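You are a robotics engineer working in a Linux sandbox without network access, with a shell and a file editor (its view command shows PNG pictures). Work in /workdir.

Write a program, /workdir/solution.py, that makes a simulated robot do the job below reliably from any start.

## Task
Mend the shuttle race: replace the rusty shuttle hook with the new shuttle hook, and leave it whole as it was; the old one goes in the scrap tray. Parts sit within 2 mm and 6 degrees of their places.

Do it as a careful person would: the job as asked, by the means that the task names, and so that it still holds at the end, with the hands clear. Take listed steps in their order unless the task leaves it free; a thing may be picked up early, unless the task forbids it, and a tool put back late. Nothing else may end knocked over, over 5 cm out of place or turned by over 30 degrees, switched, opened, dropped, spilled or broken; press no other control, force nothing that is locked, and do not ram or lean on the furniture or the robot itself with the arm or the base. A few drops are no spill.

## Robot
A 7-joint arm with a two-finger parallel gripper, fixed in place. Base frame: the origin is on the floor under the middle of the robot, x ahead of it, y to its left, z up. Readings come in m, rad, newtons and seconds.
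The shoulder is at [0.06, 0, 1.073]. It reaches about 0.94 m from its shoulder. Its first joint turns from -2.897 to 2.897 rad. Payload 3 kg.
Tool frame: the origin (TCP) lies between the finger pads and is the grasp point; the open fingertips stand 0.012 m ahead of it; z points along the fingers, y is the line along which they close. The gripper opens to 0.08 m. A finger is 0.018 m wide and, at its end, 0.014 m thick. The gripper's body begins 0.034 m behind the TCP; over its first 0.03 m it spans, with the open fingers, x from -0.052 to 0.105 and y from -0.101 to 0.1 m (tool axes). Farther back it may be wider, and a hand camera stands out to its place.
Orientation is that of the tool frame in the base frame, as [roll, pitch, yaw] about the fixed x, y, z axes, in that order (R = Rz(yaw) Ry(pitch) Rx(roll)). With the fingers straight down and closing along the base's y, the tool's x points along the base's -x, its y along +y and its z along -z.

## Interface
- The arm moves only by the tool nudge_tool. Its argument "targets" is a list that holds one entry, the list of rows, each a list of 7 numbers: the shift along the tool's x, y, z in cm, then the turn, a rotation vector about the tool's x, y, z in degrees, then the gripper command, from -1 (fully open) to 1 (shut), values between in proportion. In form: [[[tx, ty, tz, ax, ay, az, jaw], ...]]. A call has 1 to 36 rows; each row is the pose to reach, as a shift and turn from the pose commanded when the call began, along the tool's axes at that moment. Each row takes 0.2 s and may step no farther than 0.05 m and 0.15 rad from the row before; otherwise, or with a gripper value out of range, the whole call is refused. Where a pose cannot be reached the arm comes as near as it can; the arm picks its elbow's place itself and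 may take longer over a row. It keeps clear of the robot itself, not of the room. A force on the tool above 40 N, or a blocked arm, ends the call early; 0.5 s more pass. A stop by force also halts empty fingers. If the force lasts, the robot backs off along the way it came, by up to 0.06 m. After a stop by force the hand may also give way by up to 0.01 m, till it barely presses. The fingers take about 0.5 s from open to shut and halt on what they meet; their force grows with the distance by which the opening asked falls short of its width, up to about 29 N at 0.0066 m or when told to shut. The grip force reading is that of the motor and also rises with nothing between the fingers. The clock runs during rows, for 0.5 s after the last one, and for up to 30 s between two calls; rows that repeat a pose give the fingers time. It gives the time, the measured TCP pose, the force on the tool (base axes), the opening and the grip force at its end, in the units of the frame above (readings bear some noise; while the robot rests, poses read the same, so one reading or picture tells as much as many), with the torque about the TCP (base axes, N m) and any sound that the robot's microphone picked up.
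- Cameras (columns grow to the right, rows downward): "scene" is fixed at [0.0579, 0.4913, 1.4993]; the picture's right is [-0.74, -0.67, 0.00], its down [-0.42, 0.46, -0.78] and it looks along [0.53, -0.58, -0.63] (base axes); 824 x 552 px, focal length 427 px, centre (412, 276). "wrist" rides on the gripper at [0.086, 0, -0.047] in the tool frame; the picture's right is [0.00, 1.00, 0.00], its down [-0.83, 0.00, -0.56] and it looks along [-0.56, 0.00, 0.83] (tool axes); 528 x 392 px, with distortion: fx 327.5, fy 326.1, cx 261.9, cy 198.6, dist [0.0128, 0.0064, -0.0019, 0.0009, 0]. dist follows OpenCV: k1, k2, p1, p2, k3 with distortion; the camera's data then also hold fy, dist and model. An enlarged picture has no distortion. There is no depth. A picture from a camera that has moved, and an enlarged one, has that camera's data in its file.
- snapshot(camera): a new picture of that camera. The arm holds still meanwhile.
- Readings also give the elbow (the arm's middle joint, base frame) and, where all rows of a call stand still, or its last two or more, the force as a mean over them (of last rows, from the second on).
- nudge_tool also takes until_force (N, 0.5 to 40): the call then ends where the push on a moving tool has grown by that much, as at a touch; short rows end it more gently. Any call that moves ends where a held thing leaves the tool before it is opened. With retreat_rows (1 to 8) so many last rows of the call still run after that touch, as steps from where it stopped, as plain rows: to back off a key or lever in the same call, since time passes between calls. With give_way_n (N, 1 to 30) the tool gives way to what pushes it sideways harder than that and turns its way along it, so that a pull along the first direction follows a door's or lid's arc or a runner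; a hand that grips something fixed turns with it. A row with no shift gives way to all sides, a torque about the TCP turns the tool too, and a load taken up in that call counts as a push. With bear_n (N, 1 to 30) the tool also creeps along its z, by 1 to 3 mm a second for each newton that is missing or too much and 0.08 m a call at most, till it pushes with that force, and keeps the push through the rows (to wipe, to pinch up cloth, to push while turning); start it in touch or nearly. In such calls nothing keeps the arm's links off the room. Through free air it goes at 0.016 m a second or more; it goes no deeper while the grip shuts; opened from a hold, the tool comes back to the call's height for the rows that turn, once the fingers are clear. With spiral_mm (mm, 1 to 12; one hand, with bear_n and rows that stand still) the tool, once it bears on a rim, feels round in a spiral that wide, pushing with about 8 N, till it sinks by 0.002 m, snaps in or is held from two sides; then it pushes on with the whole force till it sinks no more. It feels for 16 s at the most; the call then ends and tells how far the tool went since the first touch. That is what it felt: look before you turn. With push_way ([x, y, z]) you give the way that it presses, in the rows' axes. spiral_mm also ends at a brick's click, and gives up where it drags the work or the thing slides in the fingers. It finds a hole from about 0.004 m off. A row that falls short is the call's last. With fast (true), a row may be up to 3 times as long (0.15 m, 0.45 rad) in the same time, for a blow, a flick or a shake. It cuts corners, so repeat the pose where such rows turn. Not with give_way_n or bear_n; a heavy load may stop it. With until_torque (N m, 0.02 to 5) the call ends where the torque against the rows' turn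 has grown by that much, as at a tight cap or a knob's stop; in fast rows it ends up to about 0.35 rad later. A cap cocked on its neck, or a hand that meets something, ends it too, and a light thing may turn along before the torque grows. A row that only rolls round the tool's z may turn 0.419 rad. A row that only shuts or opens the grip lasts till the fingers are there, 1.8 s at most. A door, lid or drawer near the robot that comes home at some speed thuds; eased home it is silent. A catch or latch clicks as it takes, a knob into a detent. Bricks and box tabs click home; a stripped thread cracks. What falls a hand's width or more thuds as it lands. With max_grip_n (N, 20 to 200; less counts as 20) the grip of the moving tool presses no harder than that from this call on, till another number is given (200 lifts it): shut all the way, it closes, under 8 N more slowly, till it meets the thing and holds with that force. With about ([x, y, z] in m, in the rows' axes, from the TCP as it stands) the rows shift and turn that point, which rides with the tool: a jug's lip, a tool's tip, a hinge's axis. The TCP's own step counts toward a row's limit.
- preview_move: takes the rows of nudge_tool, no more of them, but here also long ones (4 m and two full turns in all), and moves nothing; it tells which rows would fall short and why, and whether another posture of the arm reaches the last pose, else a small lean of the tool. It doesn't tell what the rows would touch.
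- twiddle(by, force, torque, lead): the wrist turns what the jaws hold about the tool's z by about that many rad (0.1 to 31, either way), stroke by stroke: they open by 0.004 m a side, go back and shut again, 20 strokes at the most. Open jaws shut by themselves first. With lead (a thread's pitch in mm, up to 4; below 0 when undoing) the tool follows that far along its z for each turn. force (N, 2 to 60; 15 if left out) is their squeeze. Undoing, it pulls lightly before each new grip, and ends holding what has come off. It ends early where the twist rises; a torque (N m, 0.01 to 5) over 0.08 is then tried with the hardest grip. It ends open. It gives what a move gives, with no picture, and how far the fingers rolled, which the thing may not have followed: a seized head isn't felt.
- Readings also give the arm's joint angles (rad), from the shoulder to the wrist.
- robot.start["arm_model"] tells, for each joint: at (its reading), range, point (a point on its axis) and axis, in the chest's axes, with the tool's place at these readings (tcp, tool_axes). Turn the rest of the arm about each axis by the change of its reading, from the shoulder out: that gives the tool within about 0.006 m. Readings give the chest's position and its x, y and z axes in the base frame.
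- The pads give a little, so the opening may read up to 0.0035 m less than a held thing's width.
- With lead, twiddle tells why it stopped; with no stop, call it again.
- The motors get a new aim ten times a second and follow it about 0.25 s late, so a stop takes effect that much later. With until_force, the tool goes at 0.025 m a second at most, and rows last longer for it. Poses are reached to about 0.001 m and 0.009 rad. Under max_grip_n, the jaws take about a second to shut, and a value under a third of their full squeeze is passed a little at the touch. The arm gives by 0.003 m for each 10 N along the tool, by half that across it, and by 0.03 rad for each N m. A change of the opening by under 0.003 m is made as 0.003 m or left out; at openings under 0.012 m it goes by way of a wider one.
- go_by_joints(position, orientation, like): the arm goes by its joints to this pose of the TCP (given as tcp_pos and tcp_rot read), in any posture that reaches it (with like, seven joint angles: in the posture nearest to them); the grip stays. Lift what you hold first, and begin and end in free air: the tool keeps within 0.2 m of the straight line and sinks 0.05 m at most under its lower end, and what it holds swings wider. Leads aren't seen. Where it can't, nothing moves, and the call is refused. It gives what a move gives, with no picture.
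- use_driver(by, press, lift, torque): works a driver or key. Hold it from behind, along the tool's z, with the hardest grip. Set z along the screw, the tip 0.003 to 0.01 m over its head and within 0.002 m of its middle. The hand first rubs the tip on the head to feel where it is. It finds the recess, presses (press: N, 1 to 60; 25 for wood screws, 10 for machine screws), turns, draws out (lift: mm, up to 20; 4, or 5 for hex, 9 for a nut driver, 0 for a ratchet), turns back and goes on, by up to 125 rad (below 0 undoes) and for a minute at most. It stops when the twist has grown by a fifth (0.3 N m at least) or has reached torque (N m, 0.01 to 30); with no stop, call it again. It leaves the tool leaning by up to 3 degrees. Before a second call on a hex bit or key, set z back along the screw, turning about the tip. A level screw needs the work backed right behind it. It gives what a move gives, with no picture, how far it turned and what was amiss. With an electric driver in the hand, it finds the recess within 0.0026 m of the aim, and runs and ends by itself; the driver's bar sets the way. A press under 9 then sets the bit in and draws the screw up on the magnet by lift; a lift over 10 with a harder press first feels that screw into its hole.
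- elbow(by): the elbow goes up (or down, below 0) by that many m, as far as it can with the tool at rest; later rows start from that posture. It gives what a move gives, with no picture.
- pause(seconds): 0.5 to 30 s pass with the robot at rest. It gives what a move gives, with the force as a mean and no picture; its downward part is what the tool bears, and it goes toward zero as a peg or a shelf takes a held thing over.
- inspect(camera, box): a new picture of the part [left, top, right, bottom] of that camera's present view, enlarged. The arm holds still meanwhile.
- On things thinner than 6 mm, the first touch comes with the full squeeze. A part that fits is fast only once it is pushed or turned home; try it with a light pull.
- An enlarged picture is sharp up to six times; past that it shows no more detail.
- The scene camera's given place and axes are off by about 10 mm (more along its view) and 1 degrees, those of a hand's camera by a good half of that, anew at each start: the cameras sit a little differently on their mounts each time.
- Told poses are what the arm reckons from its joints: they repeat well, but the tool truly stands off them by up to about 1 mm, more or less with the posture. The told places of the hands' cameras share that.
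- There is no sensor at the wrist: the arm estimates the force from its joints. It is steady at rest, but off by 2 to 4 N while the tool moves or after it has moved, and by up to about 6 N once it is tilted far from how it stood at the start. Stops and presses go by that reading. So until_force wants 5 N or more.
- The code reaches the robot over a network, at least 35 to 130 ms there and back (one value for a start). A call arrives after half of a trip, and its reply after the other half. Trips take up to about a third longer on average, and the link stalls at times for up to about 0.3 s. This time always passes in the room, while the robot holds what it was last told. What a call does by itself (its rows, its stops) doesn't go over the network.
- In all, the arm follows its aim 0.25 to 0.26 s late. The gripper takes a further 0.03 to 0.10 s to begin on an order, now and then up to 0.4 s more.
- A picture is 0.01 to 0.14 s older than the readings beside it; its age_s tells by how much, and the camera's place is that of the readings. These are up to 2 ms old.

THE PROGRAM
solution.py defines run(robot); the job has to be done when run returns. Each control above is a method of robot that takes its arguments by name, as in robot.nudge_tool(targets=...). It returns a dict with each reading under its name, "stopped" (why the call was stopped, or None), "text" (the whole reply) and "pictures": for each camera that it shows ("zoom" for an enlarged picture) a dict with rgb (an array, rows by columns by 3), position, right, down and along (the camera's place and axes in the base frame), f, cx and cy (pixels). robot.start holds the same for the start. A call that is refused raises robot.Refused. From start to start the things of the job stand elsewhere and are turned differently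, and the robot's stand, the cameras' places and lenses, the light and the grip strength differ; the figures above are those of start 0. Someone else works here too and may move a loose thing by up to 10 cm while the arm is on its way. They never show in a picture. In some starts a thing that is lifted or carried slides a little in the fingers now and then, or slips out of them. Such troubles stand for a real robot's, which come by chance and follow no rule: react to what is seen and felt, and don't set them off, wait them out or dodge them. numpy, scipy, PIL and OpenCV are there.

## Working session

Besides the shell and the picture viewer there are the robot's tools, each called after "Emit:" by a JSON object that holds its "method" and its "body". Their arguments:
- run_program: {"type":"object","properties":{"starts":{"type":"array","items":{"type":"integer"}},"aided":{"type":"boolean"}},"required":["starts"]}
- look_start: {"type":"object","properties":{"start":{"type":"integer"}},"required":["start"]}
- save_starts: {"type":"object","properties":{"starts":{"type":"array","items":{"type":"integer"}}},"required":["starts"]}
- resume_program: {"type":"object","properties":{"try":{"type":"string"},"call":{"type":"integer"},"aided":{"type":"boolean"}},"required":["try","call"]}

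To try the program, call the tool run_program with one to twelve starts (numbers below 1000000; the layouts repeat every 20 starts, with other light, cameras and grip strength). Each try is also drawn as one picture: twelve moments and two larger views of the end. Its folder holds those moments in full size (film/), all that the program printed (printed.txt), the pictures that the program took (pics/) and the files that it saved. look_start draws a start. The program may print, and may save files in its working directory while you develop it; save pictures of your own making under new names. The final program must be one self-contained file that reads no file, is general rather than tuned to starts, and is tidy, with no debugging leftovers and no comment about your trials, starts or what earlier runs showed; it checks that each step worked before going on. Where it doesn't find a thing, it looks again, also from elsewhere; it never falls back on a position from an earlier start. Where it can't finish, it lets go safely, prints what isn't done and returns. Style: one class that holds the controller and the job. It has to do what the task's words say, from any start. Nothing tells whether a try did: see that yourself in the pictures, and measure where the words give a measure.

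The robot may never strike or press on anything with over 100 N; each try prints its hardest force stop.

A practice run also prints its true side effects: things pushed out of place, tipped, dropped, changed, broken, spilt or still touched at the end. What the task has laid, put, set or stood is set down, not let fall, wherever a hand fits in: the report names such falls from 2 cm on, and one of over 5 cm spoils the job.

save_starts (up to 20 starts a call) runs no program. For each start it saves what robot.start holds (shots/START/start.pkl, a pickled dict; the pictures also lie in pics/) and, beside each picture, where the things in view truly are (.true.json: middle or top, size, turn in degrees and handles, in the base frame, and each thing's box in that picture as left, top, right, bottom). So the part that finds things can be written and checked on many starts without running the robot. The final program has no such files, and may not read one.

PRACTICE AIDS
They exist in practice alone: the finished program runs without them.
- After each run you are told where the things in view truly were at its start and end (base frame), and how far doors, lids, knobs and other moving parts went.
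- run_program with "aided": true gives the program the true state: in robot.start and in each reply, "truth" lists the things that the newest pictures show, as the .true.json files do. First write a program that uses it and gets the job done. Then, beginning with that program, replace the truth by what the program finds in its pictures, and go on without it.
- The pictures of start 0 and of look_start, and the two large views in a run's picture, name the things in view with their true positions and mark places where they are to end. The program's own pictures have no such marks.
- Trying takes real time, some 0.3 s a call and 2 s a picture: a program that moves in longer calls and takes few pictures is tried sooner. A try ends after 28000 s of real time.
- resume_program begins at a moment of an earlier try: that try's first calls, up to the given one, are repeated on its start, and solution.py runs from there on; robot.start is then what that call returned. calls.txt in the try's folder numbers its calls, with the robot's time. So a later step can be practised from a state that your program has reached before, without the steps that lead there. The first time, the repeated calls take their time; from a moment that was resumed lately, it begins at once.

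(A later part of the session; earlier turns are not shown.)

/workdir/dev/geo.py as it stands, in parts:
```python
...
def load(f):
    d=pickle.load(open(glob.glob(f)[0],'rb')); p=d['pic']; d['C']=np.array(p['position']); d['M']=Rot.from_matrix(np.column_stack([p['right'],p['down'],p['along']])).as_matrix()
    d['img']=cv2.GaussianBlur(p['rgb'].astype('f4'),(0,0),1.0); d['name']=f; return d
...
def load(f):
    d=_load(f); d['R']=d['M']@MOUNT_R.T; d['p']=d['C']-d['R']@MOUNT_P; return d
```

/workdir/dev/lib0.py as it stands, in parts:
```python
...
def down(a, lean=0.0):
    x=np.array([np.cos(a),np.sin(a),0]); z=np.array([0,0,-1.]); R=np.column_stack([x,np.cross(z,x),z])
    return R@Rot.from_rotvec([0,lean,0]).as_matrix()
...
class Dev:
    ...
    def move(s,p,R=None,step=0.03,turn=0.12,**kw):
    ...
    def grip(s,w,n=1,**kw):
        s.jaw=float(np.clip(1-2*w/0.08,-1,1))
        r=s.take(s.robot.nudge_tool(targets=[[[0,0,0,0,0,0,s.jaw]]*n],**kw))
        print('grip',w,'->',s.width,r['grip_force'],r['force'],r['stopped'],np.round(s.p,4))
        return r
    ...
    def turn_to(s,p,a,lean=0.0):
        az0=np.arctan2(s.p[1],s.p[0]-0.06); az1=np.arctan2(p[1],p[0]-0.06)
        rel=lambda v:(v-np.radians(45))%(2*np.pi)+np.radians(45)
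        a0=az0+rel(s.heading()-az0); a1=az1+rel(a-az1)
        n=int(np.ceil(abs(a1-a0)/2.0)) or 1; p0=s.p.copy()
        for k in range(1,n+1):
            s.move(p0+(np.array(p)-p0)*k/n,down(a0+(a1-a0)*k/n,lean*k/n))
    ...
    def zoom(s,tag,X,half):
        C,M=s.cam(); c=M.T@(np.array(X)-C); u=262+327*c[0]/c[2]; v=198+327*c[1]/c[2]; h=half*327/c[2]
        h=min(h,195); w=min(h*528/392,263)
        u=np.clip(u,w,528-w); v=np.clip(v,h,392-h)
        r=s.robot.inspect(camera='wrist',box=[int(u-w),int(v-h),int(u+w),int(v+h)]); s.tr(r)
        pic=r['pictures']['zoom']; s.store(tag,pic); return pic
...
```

View /workdir/dev/a.png

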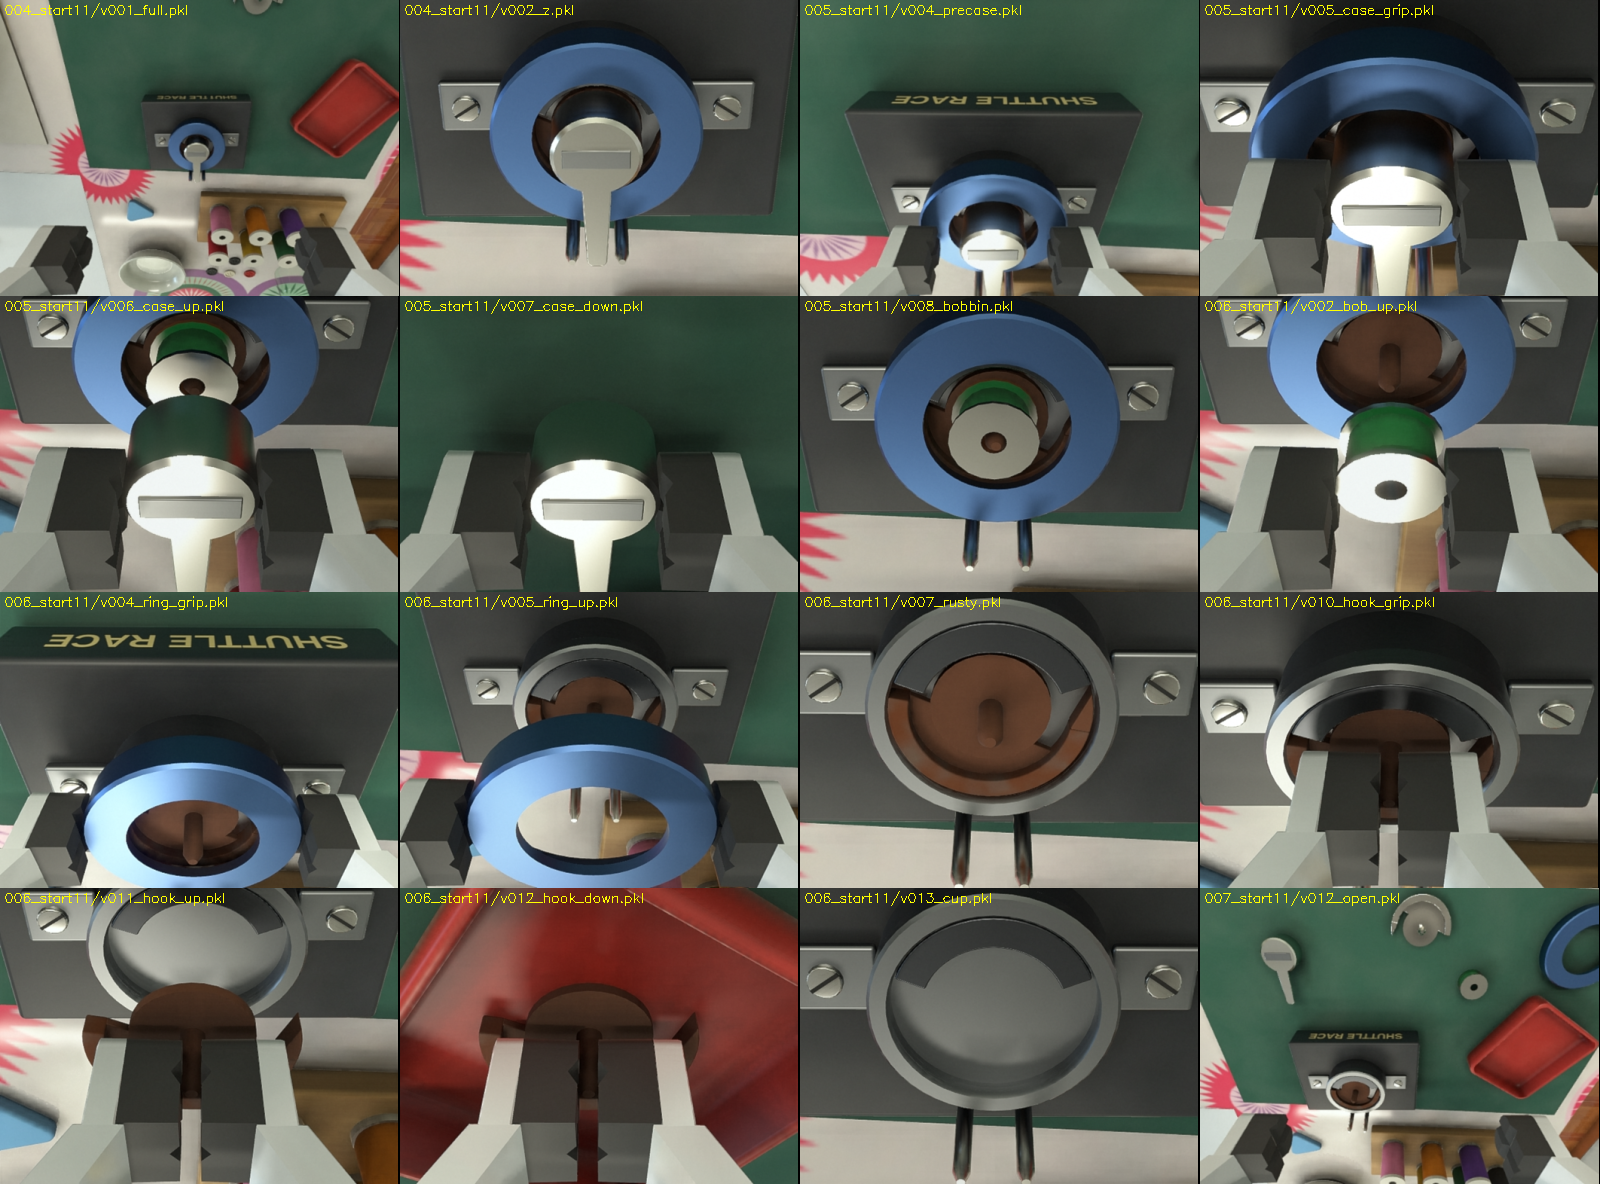

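View /workdir/dev/b.png

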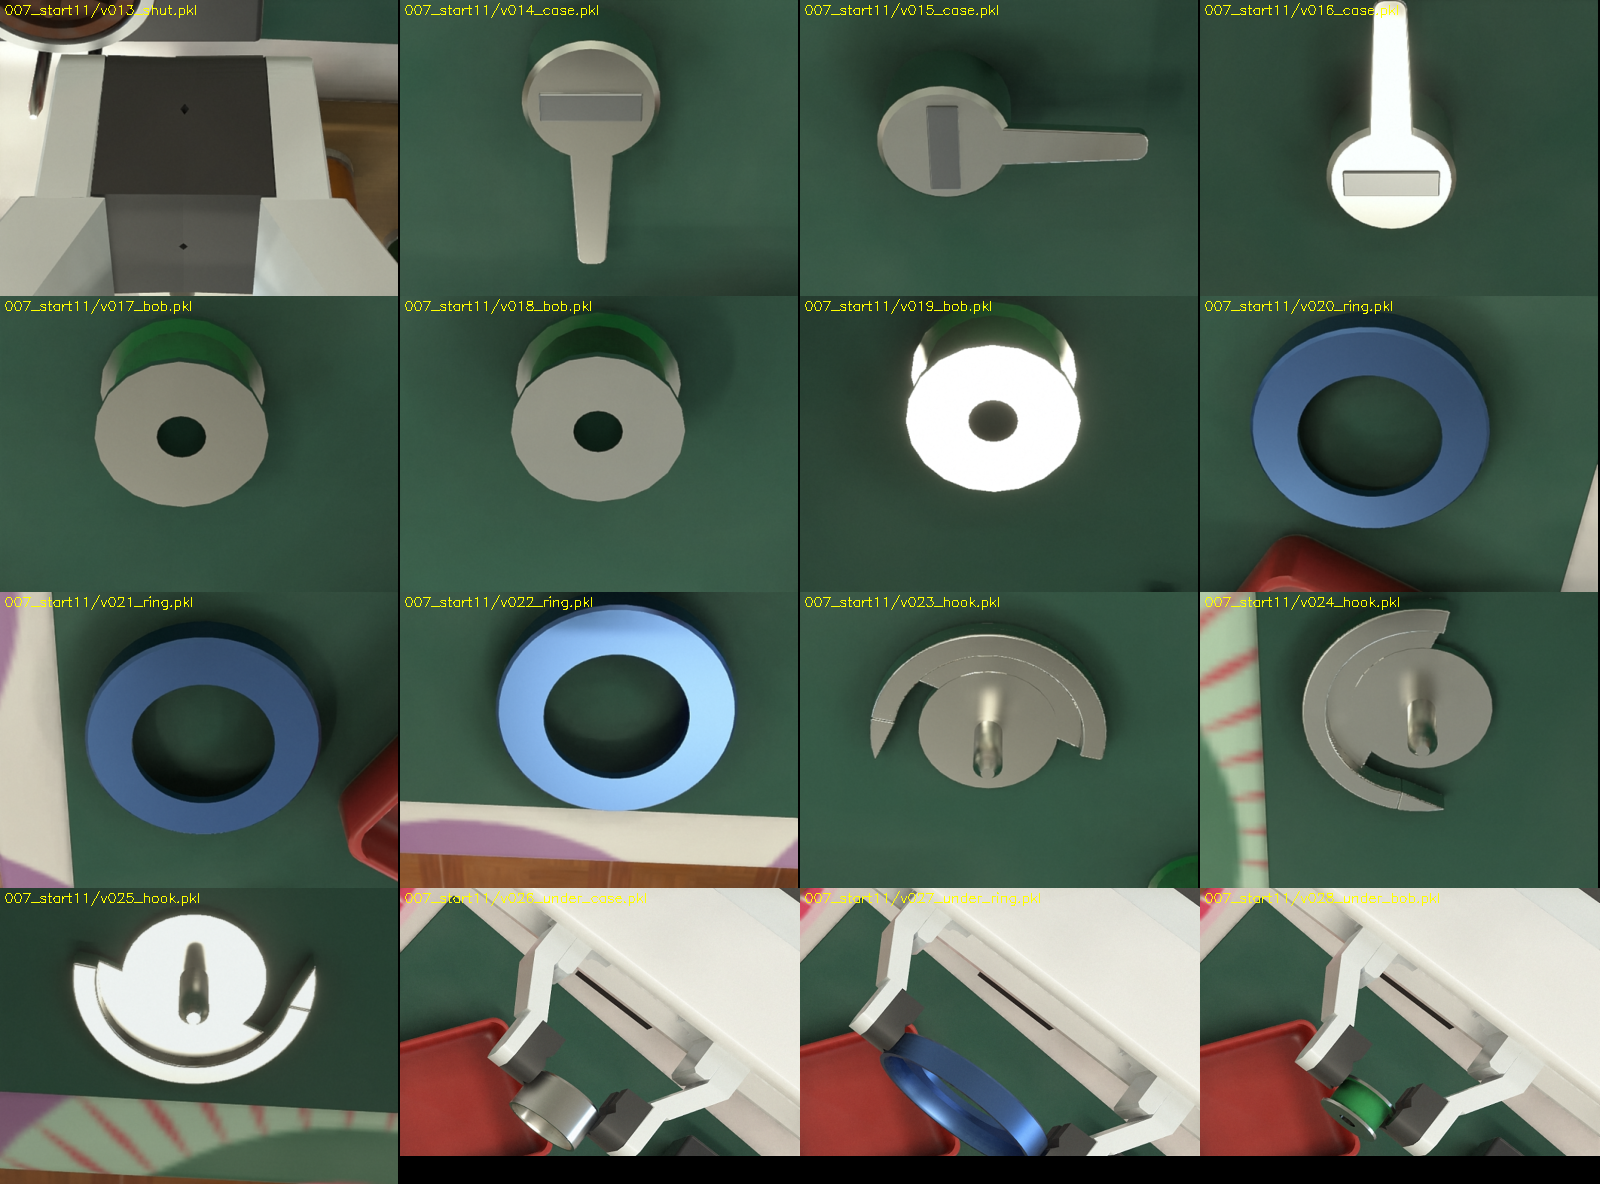

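```bash
cd /workdir; cat dev/e3.py; tail -20 runs/006_start11/printed.txt; python3 -c "
import pickle
p=pickle.load(open('dev/par7.pkl','rb')); print({k:round(float(v),2) for k,v in p.items()})
d=pickle.load(open('runs/007_start11/v012_open.pkl','rb')); print(d['truth']); print({k:v for k,v in d['pic'].items() if k!='rgb'})
d=pickle.load(open('runs/007_start11/v013_shut.pkl','rb')); print({k:v for k,v in d['pic'].items() if k!='rgb'})
"; tail -5 runs/006_start11/calls.txt
```

```text
def run(robot):
    s=Dev(robot)
    B=np.array([0.1183,0.7005,0.82]); psi=np.radians(93)
    a=psi-np.pi/2; R=down(a)
    P=lambda z,X=B:np.array([X[0],X[1],z])
    def go(p,**k):
        s.move(p,R,**k)
    def views(tag,X=B,half=0.035,das=(0,-90,-180)):
        s.grip(0.08,3)
        for da in das:
            s.turn_to(s.look_pose(X,a+np.radians(da),0.15),a+np.radians(da)); s.zoom(tag,X,half)
        s.turn_to(P(0.9),a)
    p0=s.p.copy();R0=s.R.copy()
    for ax in range(3):
        out=[]
        for d in [0.03]*5+[-0.03]*8+[0.03]*3:
            row=[0.0]*6+[-1.0]; row[ax]=d
            s.take(robot.nudge_tool(targets=[[row]])); out.append(np.round(R0.T@(s.p-p0)*1000,1).tolist())
        print(ax,out)
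    print(robot.preview_move(targets=[[[0,0,0,0,0,0,-1]]])['text'])
    print(robot.preview_move(targets=[[[-30,0,0,0,0,0,-1]]])['text'])
    s.grip(0.036,3); go(P(0.85)); go(P(0.834),step=0.005); s.grip(0.0,4); s.zoom('bob_grip',B,0.03)
    s.move(P(0.86),R,step=0.005); s.zoom('bob_up',s.p-[0,0,0.02],0.03); s.move(P(0.89),R)
    C=np.array([0.21,0.61,0.78]); go(P(0.89,C)); go(P(0.805,C),step=0.02)
    s.move(P(0.785,C),R,step=0.002,until_force=6); s.zoom('bob_down',C,0.03)
    s.grip(0.036,3); s.move(P(0.9,C),R)
    s.grip(0.08,3); go(P(0.9)); go(P(0.85)); go(P(0.823),step=0.005); s.grip(0.0,4); s.zoom('ring_grip',B,0.04)
    s.move(P(0.86),R,step=0.005); s.zoom('ring_up',s.p-[0,0,0.02],0.04); s.move(P(0.89),R)
    C=np.array([0.243,0.53,0.78]); go(P(0.89,C)); go(P(0.805,C),step=0.02)
    s.move(P(0.785,C),R,step=0.002,until_force=6); s.zoom('ring_down',C,0.04)
    s.grip(0.08,3); s.move(P(0.9,C),R)
    views('rusty',half=0.03)
    s.grip(0.02,3); go(P(0.85)); go(P(0.832),step=0.005); s.grip(0.0,4); s.zoom('hook_grip',B,0.03)
    s.move(P(0.86),R,step=0.005); s.zoom('hook_up',s.p-[0,0,0.02],0.03); s.move(P(0.89),R)
    C=np.array([0.151,0.547,0.78]); go(P(0.89,C)); go(P(0.81,C),step=0.02)
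    s.move(P(0.785,C),R,step=0.002,until_force=6); s.zoom('hook_down',C,0.03)
    s.grip(0.02,3); s.move(P(0.9,C),R)
    views('cup',half=0.03)
    print(s.truth)
move [0.119  0.7005 0.8982] err mm [-0.1  0.3  0.8] deg [-0.28 -0.11  0.36] F [-1.4, -0.2, 0.1] w 0.0799 q [ 1.51  0.66 -0.02  1.55  0.01  0.93 -0.15] 
move [0.1183 0.7005 0.9   ] err mm [-0.6 -0.3 -0.3] deg [ 0.21 -0.1   0.09] F [-0.9, 0.0, -0.3] w 0.0799 q [ 1.27  0.68  0.27  1.56 -0.21  0.93 -1.59] 
grip 0.02 -> 0.0202 0.0 [-1.0, 0.3, -0.3] None [0.118  0.7001 0.8998]
move [0.1183 0.7005 0.85  ] err mm [ 0.4 -0.6 -0.5] deg [-0.11  0.28 -0.02] F [-0.9, -0.1, -0.5] w 0.0202 q [ 1.27  0.76  0.26  1.56 -0.23  0.86 -1.58] 
move [0.1183 0.7005 0.832 ] err mm [-0.2  0.2  0.7] deg [ 0.21 -0.1  -0.14] F [-1.2, -0.9, 0.6] w 0.0202 q [ 1.28  0.79  0.25  1.56 -0.25  0.83 -1.57] 
grip 0.0 -> 0.0035 32.9 [-0.8, -0.9, 0.5] None [0.1183 0.7008 0.8327]
move [0.1183 0.7005 0.86  ] err mm [-0.2  0.9 -0.4] deg [-0.37 -0.25 -0.02] F [-0.4, -1.1, -1.0] w 0.0035 q [ 1.3   0.74  0.24  1.55 -0.21  0.88 -1.58] 
move [0.1183 0.7005 0.89  ] err mm [ 0.  -0.9 -1.2] deg [-0.1   0.17 -0.02] F [-1.2, -1.4, -1.4] w 0.0035 q [ 1.28  0.69  0.26  1.56 -0.2   0.92 -1.59] 
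move [0.151 0.547 0.89 ] err mm [ 0.  -0.8  0.2] deg [ 0.31  0.13 -0.02] F [-2.3, 0.1, -1.3] w 0.0035 q [ 1.09  0.3   0.31  2.21 -0.14  0.65 -1.69] 
move [0.151 0.547 0.81 ] err mm [-0.2  0.8  0.1] deg [-0.02 -0.17 -0.02] F [-0.6, -0.8, -1.7] w 0.0035 q [ 1.17  0.48  0.22  2.19 -0.22  0.5  -1.63] 
move [0.151 0.547 0.785] err mm [-0.4  0.4 15.4] deg [-0.2  -0.18 -0.02] F [-1.4, -0.3, -0.7] w 0.0035 q [ 1.17  0.5   0.22  2.18 -0.24  0.48 -1.62] stopped in row 7: the force on the tool changed by as much as was asked; the commanded pose now lies on the row's line, as far along as the tool got
grip 0.02 -> 0.0195 0.1 [-1.3, -0.4, -0.8] None [0.1506 0.5474 0.8004]
move [0.151 0.547 0.9  ] err mm [ 0.8 -0.8 -0.2] deg [ 0.2   0.13 -0.02] F [-1.3, -1.6, -0.9] w 0.0195 q [ 1.09  0.28  0.31  2.21 -0.13  0.67 -1.7 ] 
grip 0.08 -> 0.0799 0.1 [-1.5, -1.4, -0.5] None [0.1519 0.5463 0.9003]
move [0.1169 0.7004 0.8969] err mm [-0.2  0.1 -0.3] deg [-0.1   0.11  0.09] F [0.5, 0.3, -0.7] w 0.0799 q [ 1.26  0.68  0.28  1.56 -0.22  0.93 -1.58] 
move [0.1182 0.7019 0.8969] err mm [-0.   0.6  0.3] deg [-0.    0.02 -0.32] F [-1.7, -0.2, -0.1] w 0.0799 q [ 1.49  0.67 -0.    1.55  0.    0.92 -0.13] 
move [0.1197 0.7006 0.8969] err mm [-0.3 -0.1  0.4] deg [0.02 0.   0.13] F [-1.9, -0.5, -0.1] w 0.0799 q [ 1.71  0.68 -0.27  1.55  0.22  0.93  1.31] 
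move [0.1188 0.7005 0.8986] err mm [ 0.   0.1 -0.6] deg [ 0.01 -0.21  0.13] F [-1.7, -1.0, -0.3] w 0.0799 q [ 1.48  0.66  0.01  1.56 -0.01  0.92 -0.13] 
move [0.1183 0.7005 0.9   ] err mm [ 0.8 -0.3  0.2] deg [0.09 0.   0.21] F [-1.5, 0.6, -0.4] w 0.0799 q [ 1.27  0.68  0.27  1.56 -0.21  0.93 -1.6 ] 
{'race block': {'name': 'race block', 'centre': [0.118, 0.7, 0.804], 'size': [0.11, 0.085, 0.055], 'yaw': 93.0, 'tilt': 0, 'foot_top_z': [0.777, 0.832]}, 'new shuttle hook': {'name': 'new shuttle hook', 'centre': [0.253, 0.655, 0.784], 'size': [0.042, 0.033, 0.014], 'yaw': -87.0, 'tilt': 0, 'foot_top_z': [0.777, 0.792]}, 'race ring': {'name': 'race ring', 'centre': [0.243, 0.53, 0.782], 'size': [0.058, 0.058, 0.01], 'yaw': 93.0, 'tilt': 0, 'foot_top_z': [0.777, 0.787]}, 'bobbin case': {'name': 'bobbin case', 'centre': [0.214, 0.754, 0.785], 'size': [0.025, 0.049, 0.015], 'yaw': 93.0, 'tilt': 0, 'foot_top_z': [0.777, 0.792]}, 'rusty shuttle hook': {'name': 'rusty shuttle hook', 'centre': [0.147, 0.547, 0.788], 'size': [0.042, 0.033, 0.014], 'yaw': 94.0, 'tilt': 0, 'foot_top_z': [0.781, 0.795]}, 'race scrap': {'name': 'race scrap', 'top': [0.151, 0.547, 0.781], 'size': [0.079, 0.069], 'yaw': -30.0}, 'thread spool': {'name': 'thread spool', 'centre': [-0.054, 0.518, 0.809], 'size': [0.028, 0.028, 0.045], 'yaw': -9.0, 'tilt': 0, 'foot_top_z': [0.787, 0.832]}, 'scrap tray': {'name': 'scrap tray', 'centre': [0.151, 0.547, 0.787], 'size': [0.085, 0.075, 0.02], 'yaw': -30.0, 'tilt': 0, 'foot_top_z': [0.777, 0.797]}, "tailor's chalk": {'name': "tailor's chalk", 'centre': [-0.019, 0.78, 0.778], 'size': [0.041, 0.038, 0.007], 'yaw': -70.0, 'tilt': 0, 'foot_top_z': [0.775, 0.782]}, 'spool rack': {'name': 'spool rack', 'centre': [-0.03, 0.59, 0.798], 'size': [0.2, 0.1, 0.047], 'yaw': -90.0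, 'tilt': 0, 'foot_top_z': [0.775, 0.822]}, 'green bobbin': {'name': 'green bobbin', 'centre': [0.211, 0.61, 0.783], 'size': [0.021, 0.02, 0.012], 'yaw': 94.0, 'tilt': 0, 'foot_top_z': [0.777, 0.789]}}
{'c0': 1.03, 'c1': 4.62, 'c2': 1.78, 'c3': 0.36, 'c4': 0.29, 'c5': -0.77, 'cf': 0.91, 'ri': 21.7, 'z': 41.07, 'x': 116.9, 'y': 700.82, 'psi': 93.45, 'ex': 43.98, 'ey': 7.78, 'ez': 26.57, 'sr': 4.02, 'sz': 27.37, 'sx': 36.74, 'pr': 0.9, 'pz': 55.06, 'px': 6.96, 'py': 33.15, 'dx0': 0.0, 'dy0': -0.0, 'dz0': 0.01, 'dx1': -0.0, 'dy1': -0.0, 'dz1': 0.0, 'dx2': -0.0, 'dy2': 0.02, 'dz2': 0.0, 'dx3': 0.01, 'dy3': 0.29, 'dz3': -0.0, 'dx4': -0.0, 'dy4': 0.09, 'dz4': -0.0, 'dx5': -0.23, 'dy5': -0.45, 'dz5': -0.0, 'dx6': -0.0, 'dy6': 0.01, 'dz6': -0.83, 'dx7': -0.0, 'dy7': -0.11, 'dz7': -1.27, 'dx8': 0.01, 'dy8': -0.01, 'dz8': -0.56, 'yar': 8.16, 'ybr': 8.11, 'zbr': -6.15, 'zcr': -6.16, 'ycr': 6.6, 'ydr': 6.56, 'ztr': 8.76, 'zur': 8.85, 'yal': 8.09, 'ybl': 8.15, 'zbl': -6.18, 'zcl': -6.19, 'ycl': 6.65, 'ydl': 6.64, 'ztl': 8.5, 'zul': 8.64, 'fx': 1.53, 'fy': 0.06, 'h3': 0.7, 'h4': 0.14, 'h5': 0.74}
{'race block': {'name': 'race block', 'centre': [0.118, 0.7, 0.804], 'size': [0.11, 0.085, 0.055], 'yaw': 93.0, 'tilt': 0, 'foot_top_z': [0.777, 0.832]}, 'new shuttle hook': {'name': 'new shuttle hook', 'centre': [0.253, 0.655, 0.784], 'size': [0.042, 0.033, 0.014], 'yaw': -87.0, 'tilt': 0, 'foot_top_z': [0.777, 0.792]}, 'green bobbin': {'name': 'green bobbin', 'centre': [0.211, 0.61, 0.783], 'size': [0.021, 0.02, 0.012], 'yaw': 94.0, 'tilt': 0, 'foot_top_z': [0.777, 0.788]}, 'race ring': {'name': 'race ring', 'centre': [0.241, 0.535, 0.782], 'size': [0.058, 0.058, 0.01], 'yaw': 97.0, 'tilt': 0, 'foot_top_z': [0.777, 0.787]}, 'bobbin case': {'name': 'bobbin case', 'centre': [0.214, 0.754, 0.785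], 'size': [0.025, 0.049, 0.015], 'yaw': 93.0, 'tilt': 0, 'foot_top_z': [0.777, 0.792]}, 'rusty shuttle hook': {'name': 'rusty shuttle hook', 'centre': [0.115, 0.7, 0.82], 'size': [0.042, 0.033, 0.014], 'yaw': 94.0, 'tilt': 0, 'foot_top_z': [0.813, 0.828]}, 'race scrap': {'name': 'race scrap', 'top': [0.151, 0.547, 0.781], 'size': [0.079, 0.069], 'yaw': -30.0}, 'scrap tray': {'name': 'scrap tray', 'centre': [0.151, 0.547, 0.787], 'size': [0.085, 0.075, 0.02], 'yaw': -30.0, 'tilt': 0, 'foot_top_z': [0.777, 0.797]}, 'thread spool': {'name': 'thread spool', 'centre': [-0.054, 0.566, 0.809], 'size': [0.028, 0.028, 0.045], 'yaw': -171.0, 'tilt': 0, 'foot_top_z': [0.787, 0.832]}, 'spool rack': {'name': 'spool rack', 'centre': [-0.03, 0.59, 0.798], 'size': [0.2, 0.1, 0.047], 'yaw': -90.0, 'tilt': 0, 'foot_top_z': [0.775, 0.822]}, "tailor's chalk": {'name': "tailor's chalk", 'centre': [-0.019, 0.78, 0.778], 'size': [0.041, 0.038, 0.007], 'yaw': -70.0, 'tilt': 0, 'foot_top_z': [0.775, 0.782]}, 'button': {'name': 'button', 'centre': [-0.138, 0.657, 0.777], 'size': [0.022, 0.021, 0.004], 'yaw': -34.0, 'tilt': 0, 'foot_top_z': [0.775, 0.779]}}
{'position': array([0.2855, 0.6752, 0.9674]), 'right': array([ 5.220e-02, -9.986e-01,  3.000e-04]), 'down': array([-0.8246, -0.043 ,  0.564 ]), 'along': array([-0.5633, -0.0297, -0.8257]), 'f': 327.5, 'cx': 261.9, 'cy': 198.6, 'fy': 326.1, 'dist': array([ 0.0128,  0.0064, -0.0019,  0.0009,  0.    ]), 'model': 'radial', 'age_s': 0.029}
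{'position': array([0.2853, 0.6753, 0.9674]), 'right': array([ 5.230e-02, -9.986e-01,  6.000e-04]), 'down': array([-0.8249, -0.0428,  0.5637]), 'along': array([-0.5629, -0.03  , -0.826 ]), 'f': 1126.8, 'cx': 265.6, 'cy': -274.4, 'age_s': 0.041}
141 161.9 s inspect
142 165.4 s nudge_tool
143 165.5 s inspect
144 168.9 s nudge_tool
145 172.2 s nudge_tool
```

```bash
cd /workdir; cat > dev/e8.py <<'EOF'
def run(robot):
    s=Dev(robot)
    B=np.array([0.1183,0.7005,0.82]); psi=np.radians(93.4)
    a=psi-np.pi/2; R=down(a)
    P=lambda z,X=B:np.array([X[0],X[1],z])
    def quiet(f,*a,**k):
        import io,contextlib
        with contextlib.redirect_stdout(io.StringIO()): return f(*a,**k)
    def probe(tag,offs,z0,z1):
        for dx,dy in offs:
            X=B+np.array([dx,dy,0])/1000
            quiet(s.move,P(z0,X),R); r=quiet(s.move,P(z1,X),R,step=0.002,until_force=6)
            print(tag,(dx,dy),'at',np.round((s.p-P(0))*1000,1),r['force'],r['ft_torque'],s.width,bool(r['stopped']),r.get('sound'))
            quiet(s.move,P(z0,s.p),R)
    offs=[(0,0),(1,0),(2,0),(3,0),(-1,0),(-2,0),(-3,0),(0,1),(0,2),(0,3),(0,-1),(0,-2),(0,-3),(0,0)]
    H=np.array([0.2492,0.6553,0]); ah=np.radians(-87-90)
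    s.grip(0.02,3); s.turn_to(P(0.87,H),ah); s.move(P(0.81,H),down(ah)); s.move(P(0.7955,H),down(ah),step=0.004,until_force=6); s.grip(0,4); s.zoom('hook_grip',s.p-[0,0,.015],0.03)
    s.move(P(0.89,H),down(ah)); s.turn_to(P(0.89),a); s.move(P(0.865),R); s.zoom('hook_hover',s.p-[0,0,.025],0.035)
    probe('hook',offs,0.842,0.826); s.zoom('hook_after',s.p-[0,0,.015],0.035)
    s.move(P(0.826),R,step=0.002,until_force=6); s.grip(0.02,3); s.move(P(0.9),R); s.zoom('hook_in',B,0.035)
    for tag,X,zg,w,z0,z1 in (('ring',[0.2434,0.53],0.7905,0.08,0.836,0.818),('bob',[0.2105,0.61],0.796,0.036,0.852,0.828),('case',[0.2255,0.7546],0.796,0.04,0.853,0.828)):
        s.grip(w,3); s.move(P(0.89,X),R); s.zoom(tag+'_mat',P(0.785,X),0.04); s.move(P(zg,X),R,step=0.02); s.grip(0,4); s.move(P(0.89,X),R)
        s.move(P(0.89),R); s.move(P(z0+0.02),R); s.zoom(tag+'_hover',s.p-[0,0,.02],0.04)
        probe(tag,offs,z0,z1); s.zoom(tag+'_after',s.p-[0,0,.015],0.04)
        s.move(P(z1),R,step=0.002,until_force=6); s.grip(w,3); s.move(P(0.9),R); s.zoom(tag+'_in',B,0.04)
    print(s.truth)
EOF
cat dev/lib0.py dev/e8.py > solution.py
```

```text
(no output)
```

Emit:
{"method": "resume_program", "body": {"try": "runs/006_start11", "call": 145, "aided": true}}

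```text
start 11: the program ran to its end; ended at 451 s after 227 calls; force stops 0; side effects: none; picture: runs/011_start11/film.png
truly, at the start (base frame, m): race block middle [0.118, 0.701, 0.804], turned 93.0 degrees; new shuttle hook middle [0.253, 0.655, 0.784], turned -87.0 degrees; race ring middle [0.118, 0.701, 0.816], turned 93.0 degrees; bobbin case middle [0.106, 0.7, 0.823], turned 93.0 degrees; rusty shuttle hook middle [0.114, 0.7, 0.82], turned 93.0 degrees; race scrap top [0.151, 0.547, 0.781], turned -30.0 degrees; scrap tray middle [0.151, 0.547, 0.787], turned -30.0 degrees; thread spool middle [-0.006, 0.566, 0.809], turned -88.0 degrees; thread spool middle [-0.054, 0.518, 0.809], turned -9.0 degrees; thread spool middle [-0.006, 0.614, 0.809], turned -136.0 degrees; thread spool middle [-0.054, 0.566, 0.809], turned -171.0 degrees; spool rack middle [-0.03, 0.59, 0.798], turned -90.0 degrees
truly, at the end (base frame, m): race block middle [0.118, 0.7, 0.804], turned 93.0 degrees; new shuttle hook middle [0.114, 0.701, 0.82], turned 90.0 degrees; race ring middle [0.118, 0.701, 0.817], turned 100.0 degrees; bobbin case middle [0.106, 0.702, 0.826], turned 82.0 degrees; rusty shuttle hook middle [0.148, 0.547, 0.788], turned 99.0 degrees; race scrap top [0.151, 0.547, 0.781], turned -30.0 degrees; thread spool middle [-0.006, 0.662, 0.809], turned 18.0 degrees; thread spool middle [-0.006, 0.614, 0.809], turned -136.0 degrees; scrap tray middle [0.151, 0.547, 0.787], turned -30.0 degrees; thread spool middle [-0.054, 0.662, 0.809], turned 135.0 degrees; tailor's chalk middle [-0.019, 0.78, 0.778], turned -70.0 degrees; thread spool middle [-0.006, 0.566, 0.809], turned -88.0 degrees; thread spool middle [-0.054, 0.614,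 0.809], turned -127.0 degrees; spool rack middle [-0.03, 0.59, 0.798], turned -90.0 degrees; thread spool middle [-0.054, 0.566, 0.809], turned -171.0 degrees; thread spool middle [-0.054, 0.518, 0.809], turned -9.0 degrees
 0.0237 True None
case (0, -3) at [ 4.000e-01 -2.700e+00  8.454e+02] [-1.6, -0.3, 1.1] [0.04, -0.01, -0.04] 0.0237 True None
case (0, 0) at [-7.000e-01  0.000e+00  8.361e+02] [-1.4, 0.4, 0.5] [-0.11, -0.15, -0.02] 0.0237 True None
move [0.1183 0.7005 0.828 ] err mm [-0.5  0.2  8.1] deg [-0.03 -0.12 -0.02] F [-0.5, -0.9, 0.9] w 0.0237 q [ 1.12  0.83  0.45  1.54 -0.44  0.87 -1.47] stopped in row 11: the force on the tool changed by as much as was asked; the commanded pose now lies on the row's line, as far along as the tool got
grip 0.04 -> 0.0398 0.1 [0.2, -0.1, -0.5] None [0.1184 0.7013 0.8361]
move [0.1183 0.7005 0.9   ] err mm [ 0.2 -1.  -1.3] deg [-0.03 -0.12 -0.02] F [-1.1, -0.2, -0.8] w 0.0398 q [ 1.09  0.72  0.49  1.55 -0.39  0.96 -1.49] 
{'race block': {'name': 'race block', 'centre': [0.118, 0.7, 0.804], 'size': [0.11, 0.085, 0.055], 'yaw': 93.0, 'tilt': 0, 'foot_top_z': [0.777, 0.832]}, 'new shuttle hook': {'name': 'new shuttle hook', 'centre': [0.114, 0.701, 0.82], 'size': [0.042, 0.033, 0.014], 'yaw': 90.0, 'tilt': 0, 'foot_top_z': [0.813, 0.828]}, 'green bobbin': {'name': 'green bobbin', 'centre': [0.118, 0.7, 0.821], 'size': [0.021, 0.02, 0.012], 'yaw': 120.0, 'tilt': 0, 'foot_top_z': [0.815, 0.827]}, 'race ring': {'name': 'race ring', 'centre': [0.118, 0.701, 0.817], 'size': [0.058, 0.058, 0.01], 'yaw': 100.0, 'tilt': 0, 'foot_top_z': [0.812, 0.822]}, 'bobbin case': {'name': 'bobbin case', 'centre': [0.106, 0.702, 0.826], 'size': [0.025, 0.049, 0.015], 'yaw': 82.0, 'tilt': 6, 'foot_top_z': [0.816, 0.836]}, 'rusty shuttle hook': {'name':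 'rusty shuttle hook', 'centre': [0.148, 0.547, 0.788], 'size': [0.042, 0.033, 0.014], 'yaw': 99.0, 'tilt': 0, 'foot_top_z': [0.781, 0.795]}, 'thread spool': {'name': 'thread spool', 'centre': [-0.054, 0.518, 0.809], 'size': [0.028, 0.028, 0.045], 'yaw': -9.0, 'tilt': 0, 'foot_top_z': [0.787, 0.832]}, 'scrap tray': {'name': 'scrap tray', 'centre': [0.151, 0.547, 0.787], 'size': [0.085, 0.075, 0.02], 'yaw': -30.0, 'tilt': 0, 'foot_top_z': [0.777, 0.797]}, "tailor's chalk": {'name': "tailor's chalk", 'centre': [-0.019, 0.78, 0.778], 'size': [0.041, 0.038, 0.007], 'yaw': -70.0, 'tilt': 0, 'foot_top_z': [0.775, 0.782]}, 'spool rack': {'name': 'spool rack', 'centre': [-0.03, 0.59, 0.798], 'size': [0.2, 0.1, 0.047], 'yaw': -90.0, 'tilt': 0, 'foot_top_z': [0.775, 0.822]}, 'leaflet': {'name': 'leaflet', 'centre': [0.181, 1.088, 0.908], 'size': [0.42, 0.193, 0.265], 'yaw': 90.0, 'tilt': 0, 'foot_top_z': [0.775, 1.04]}}
```

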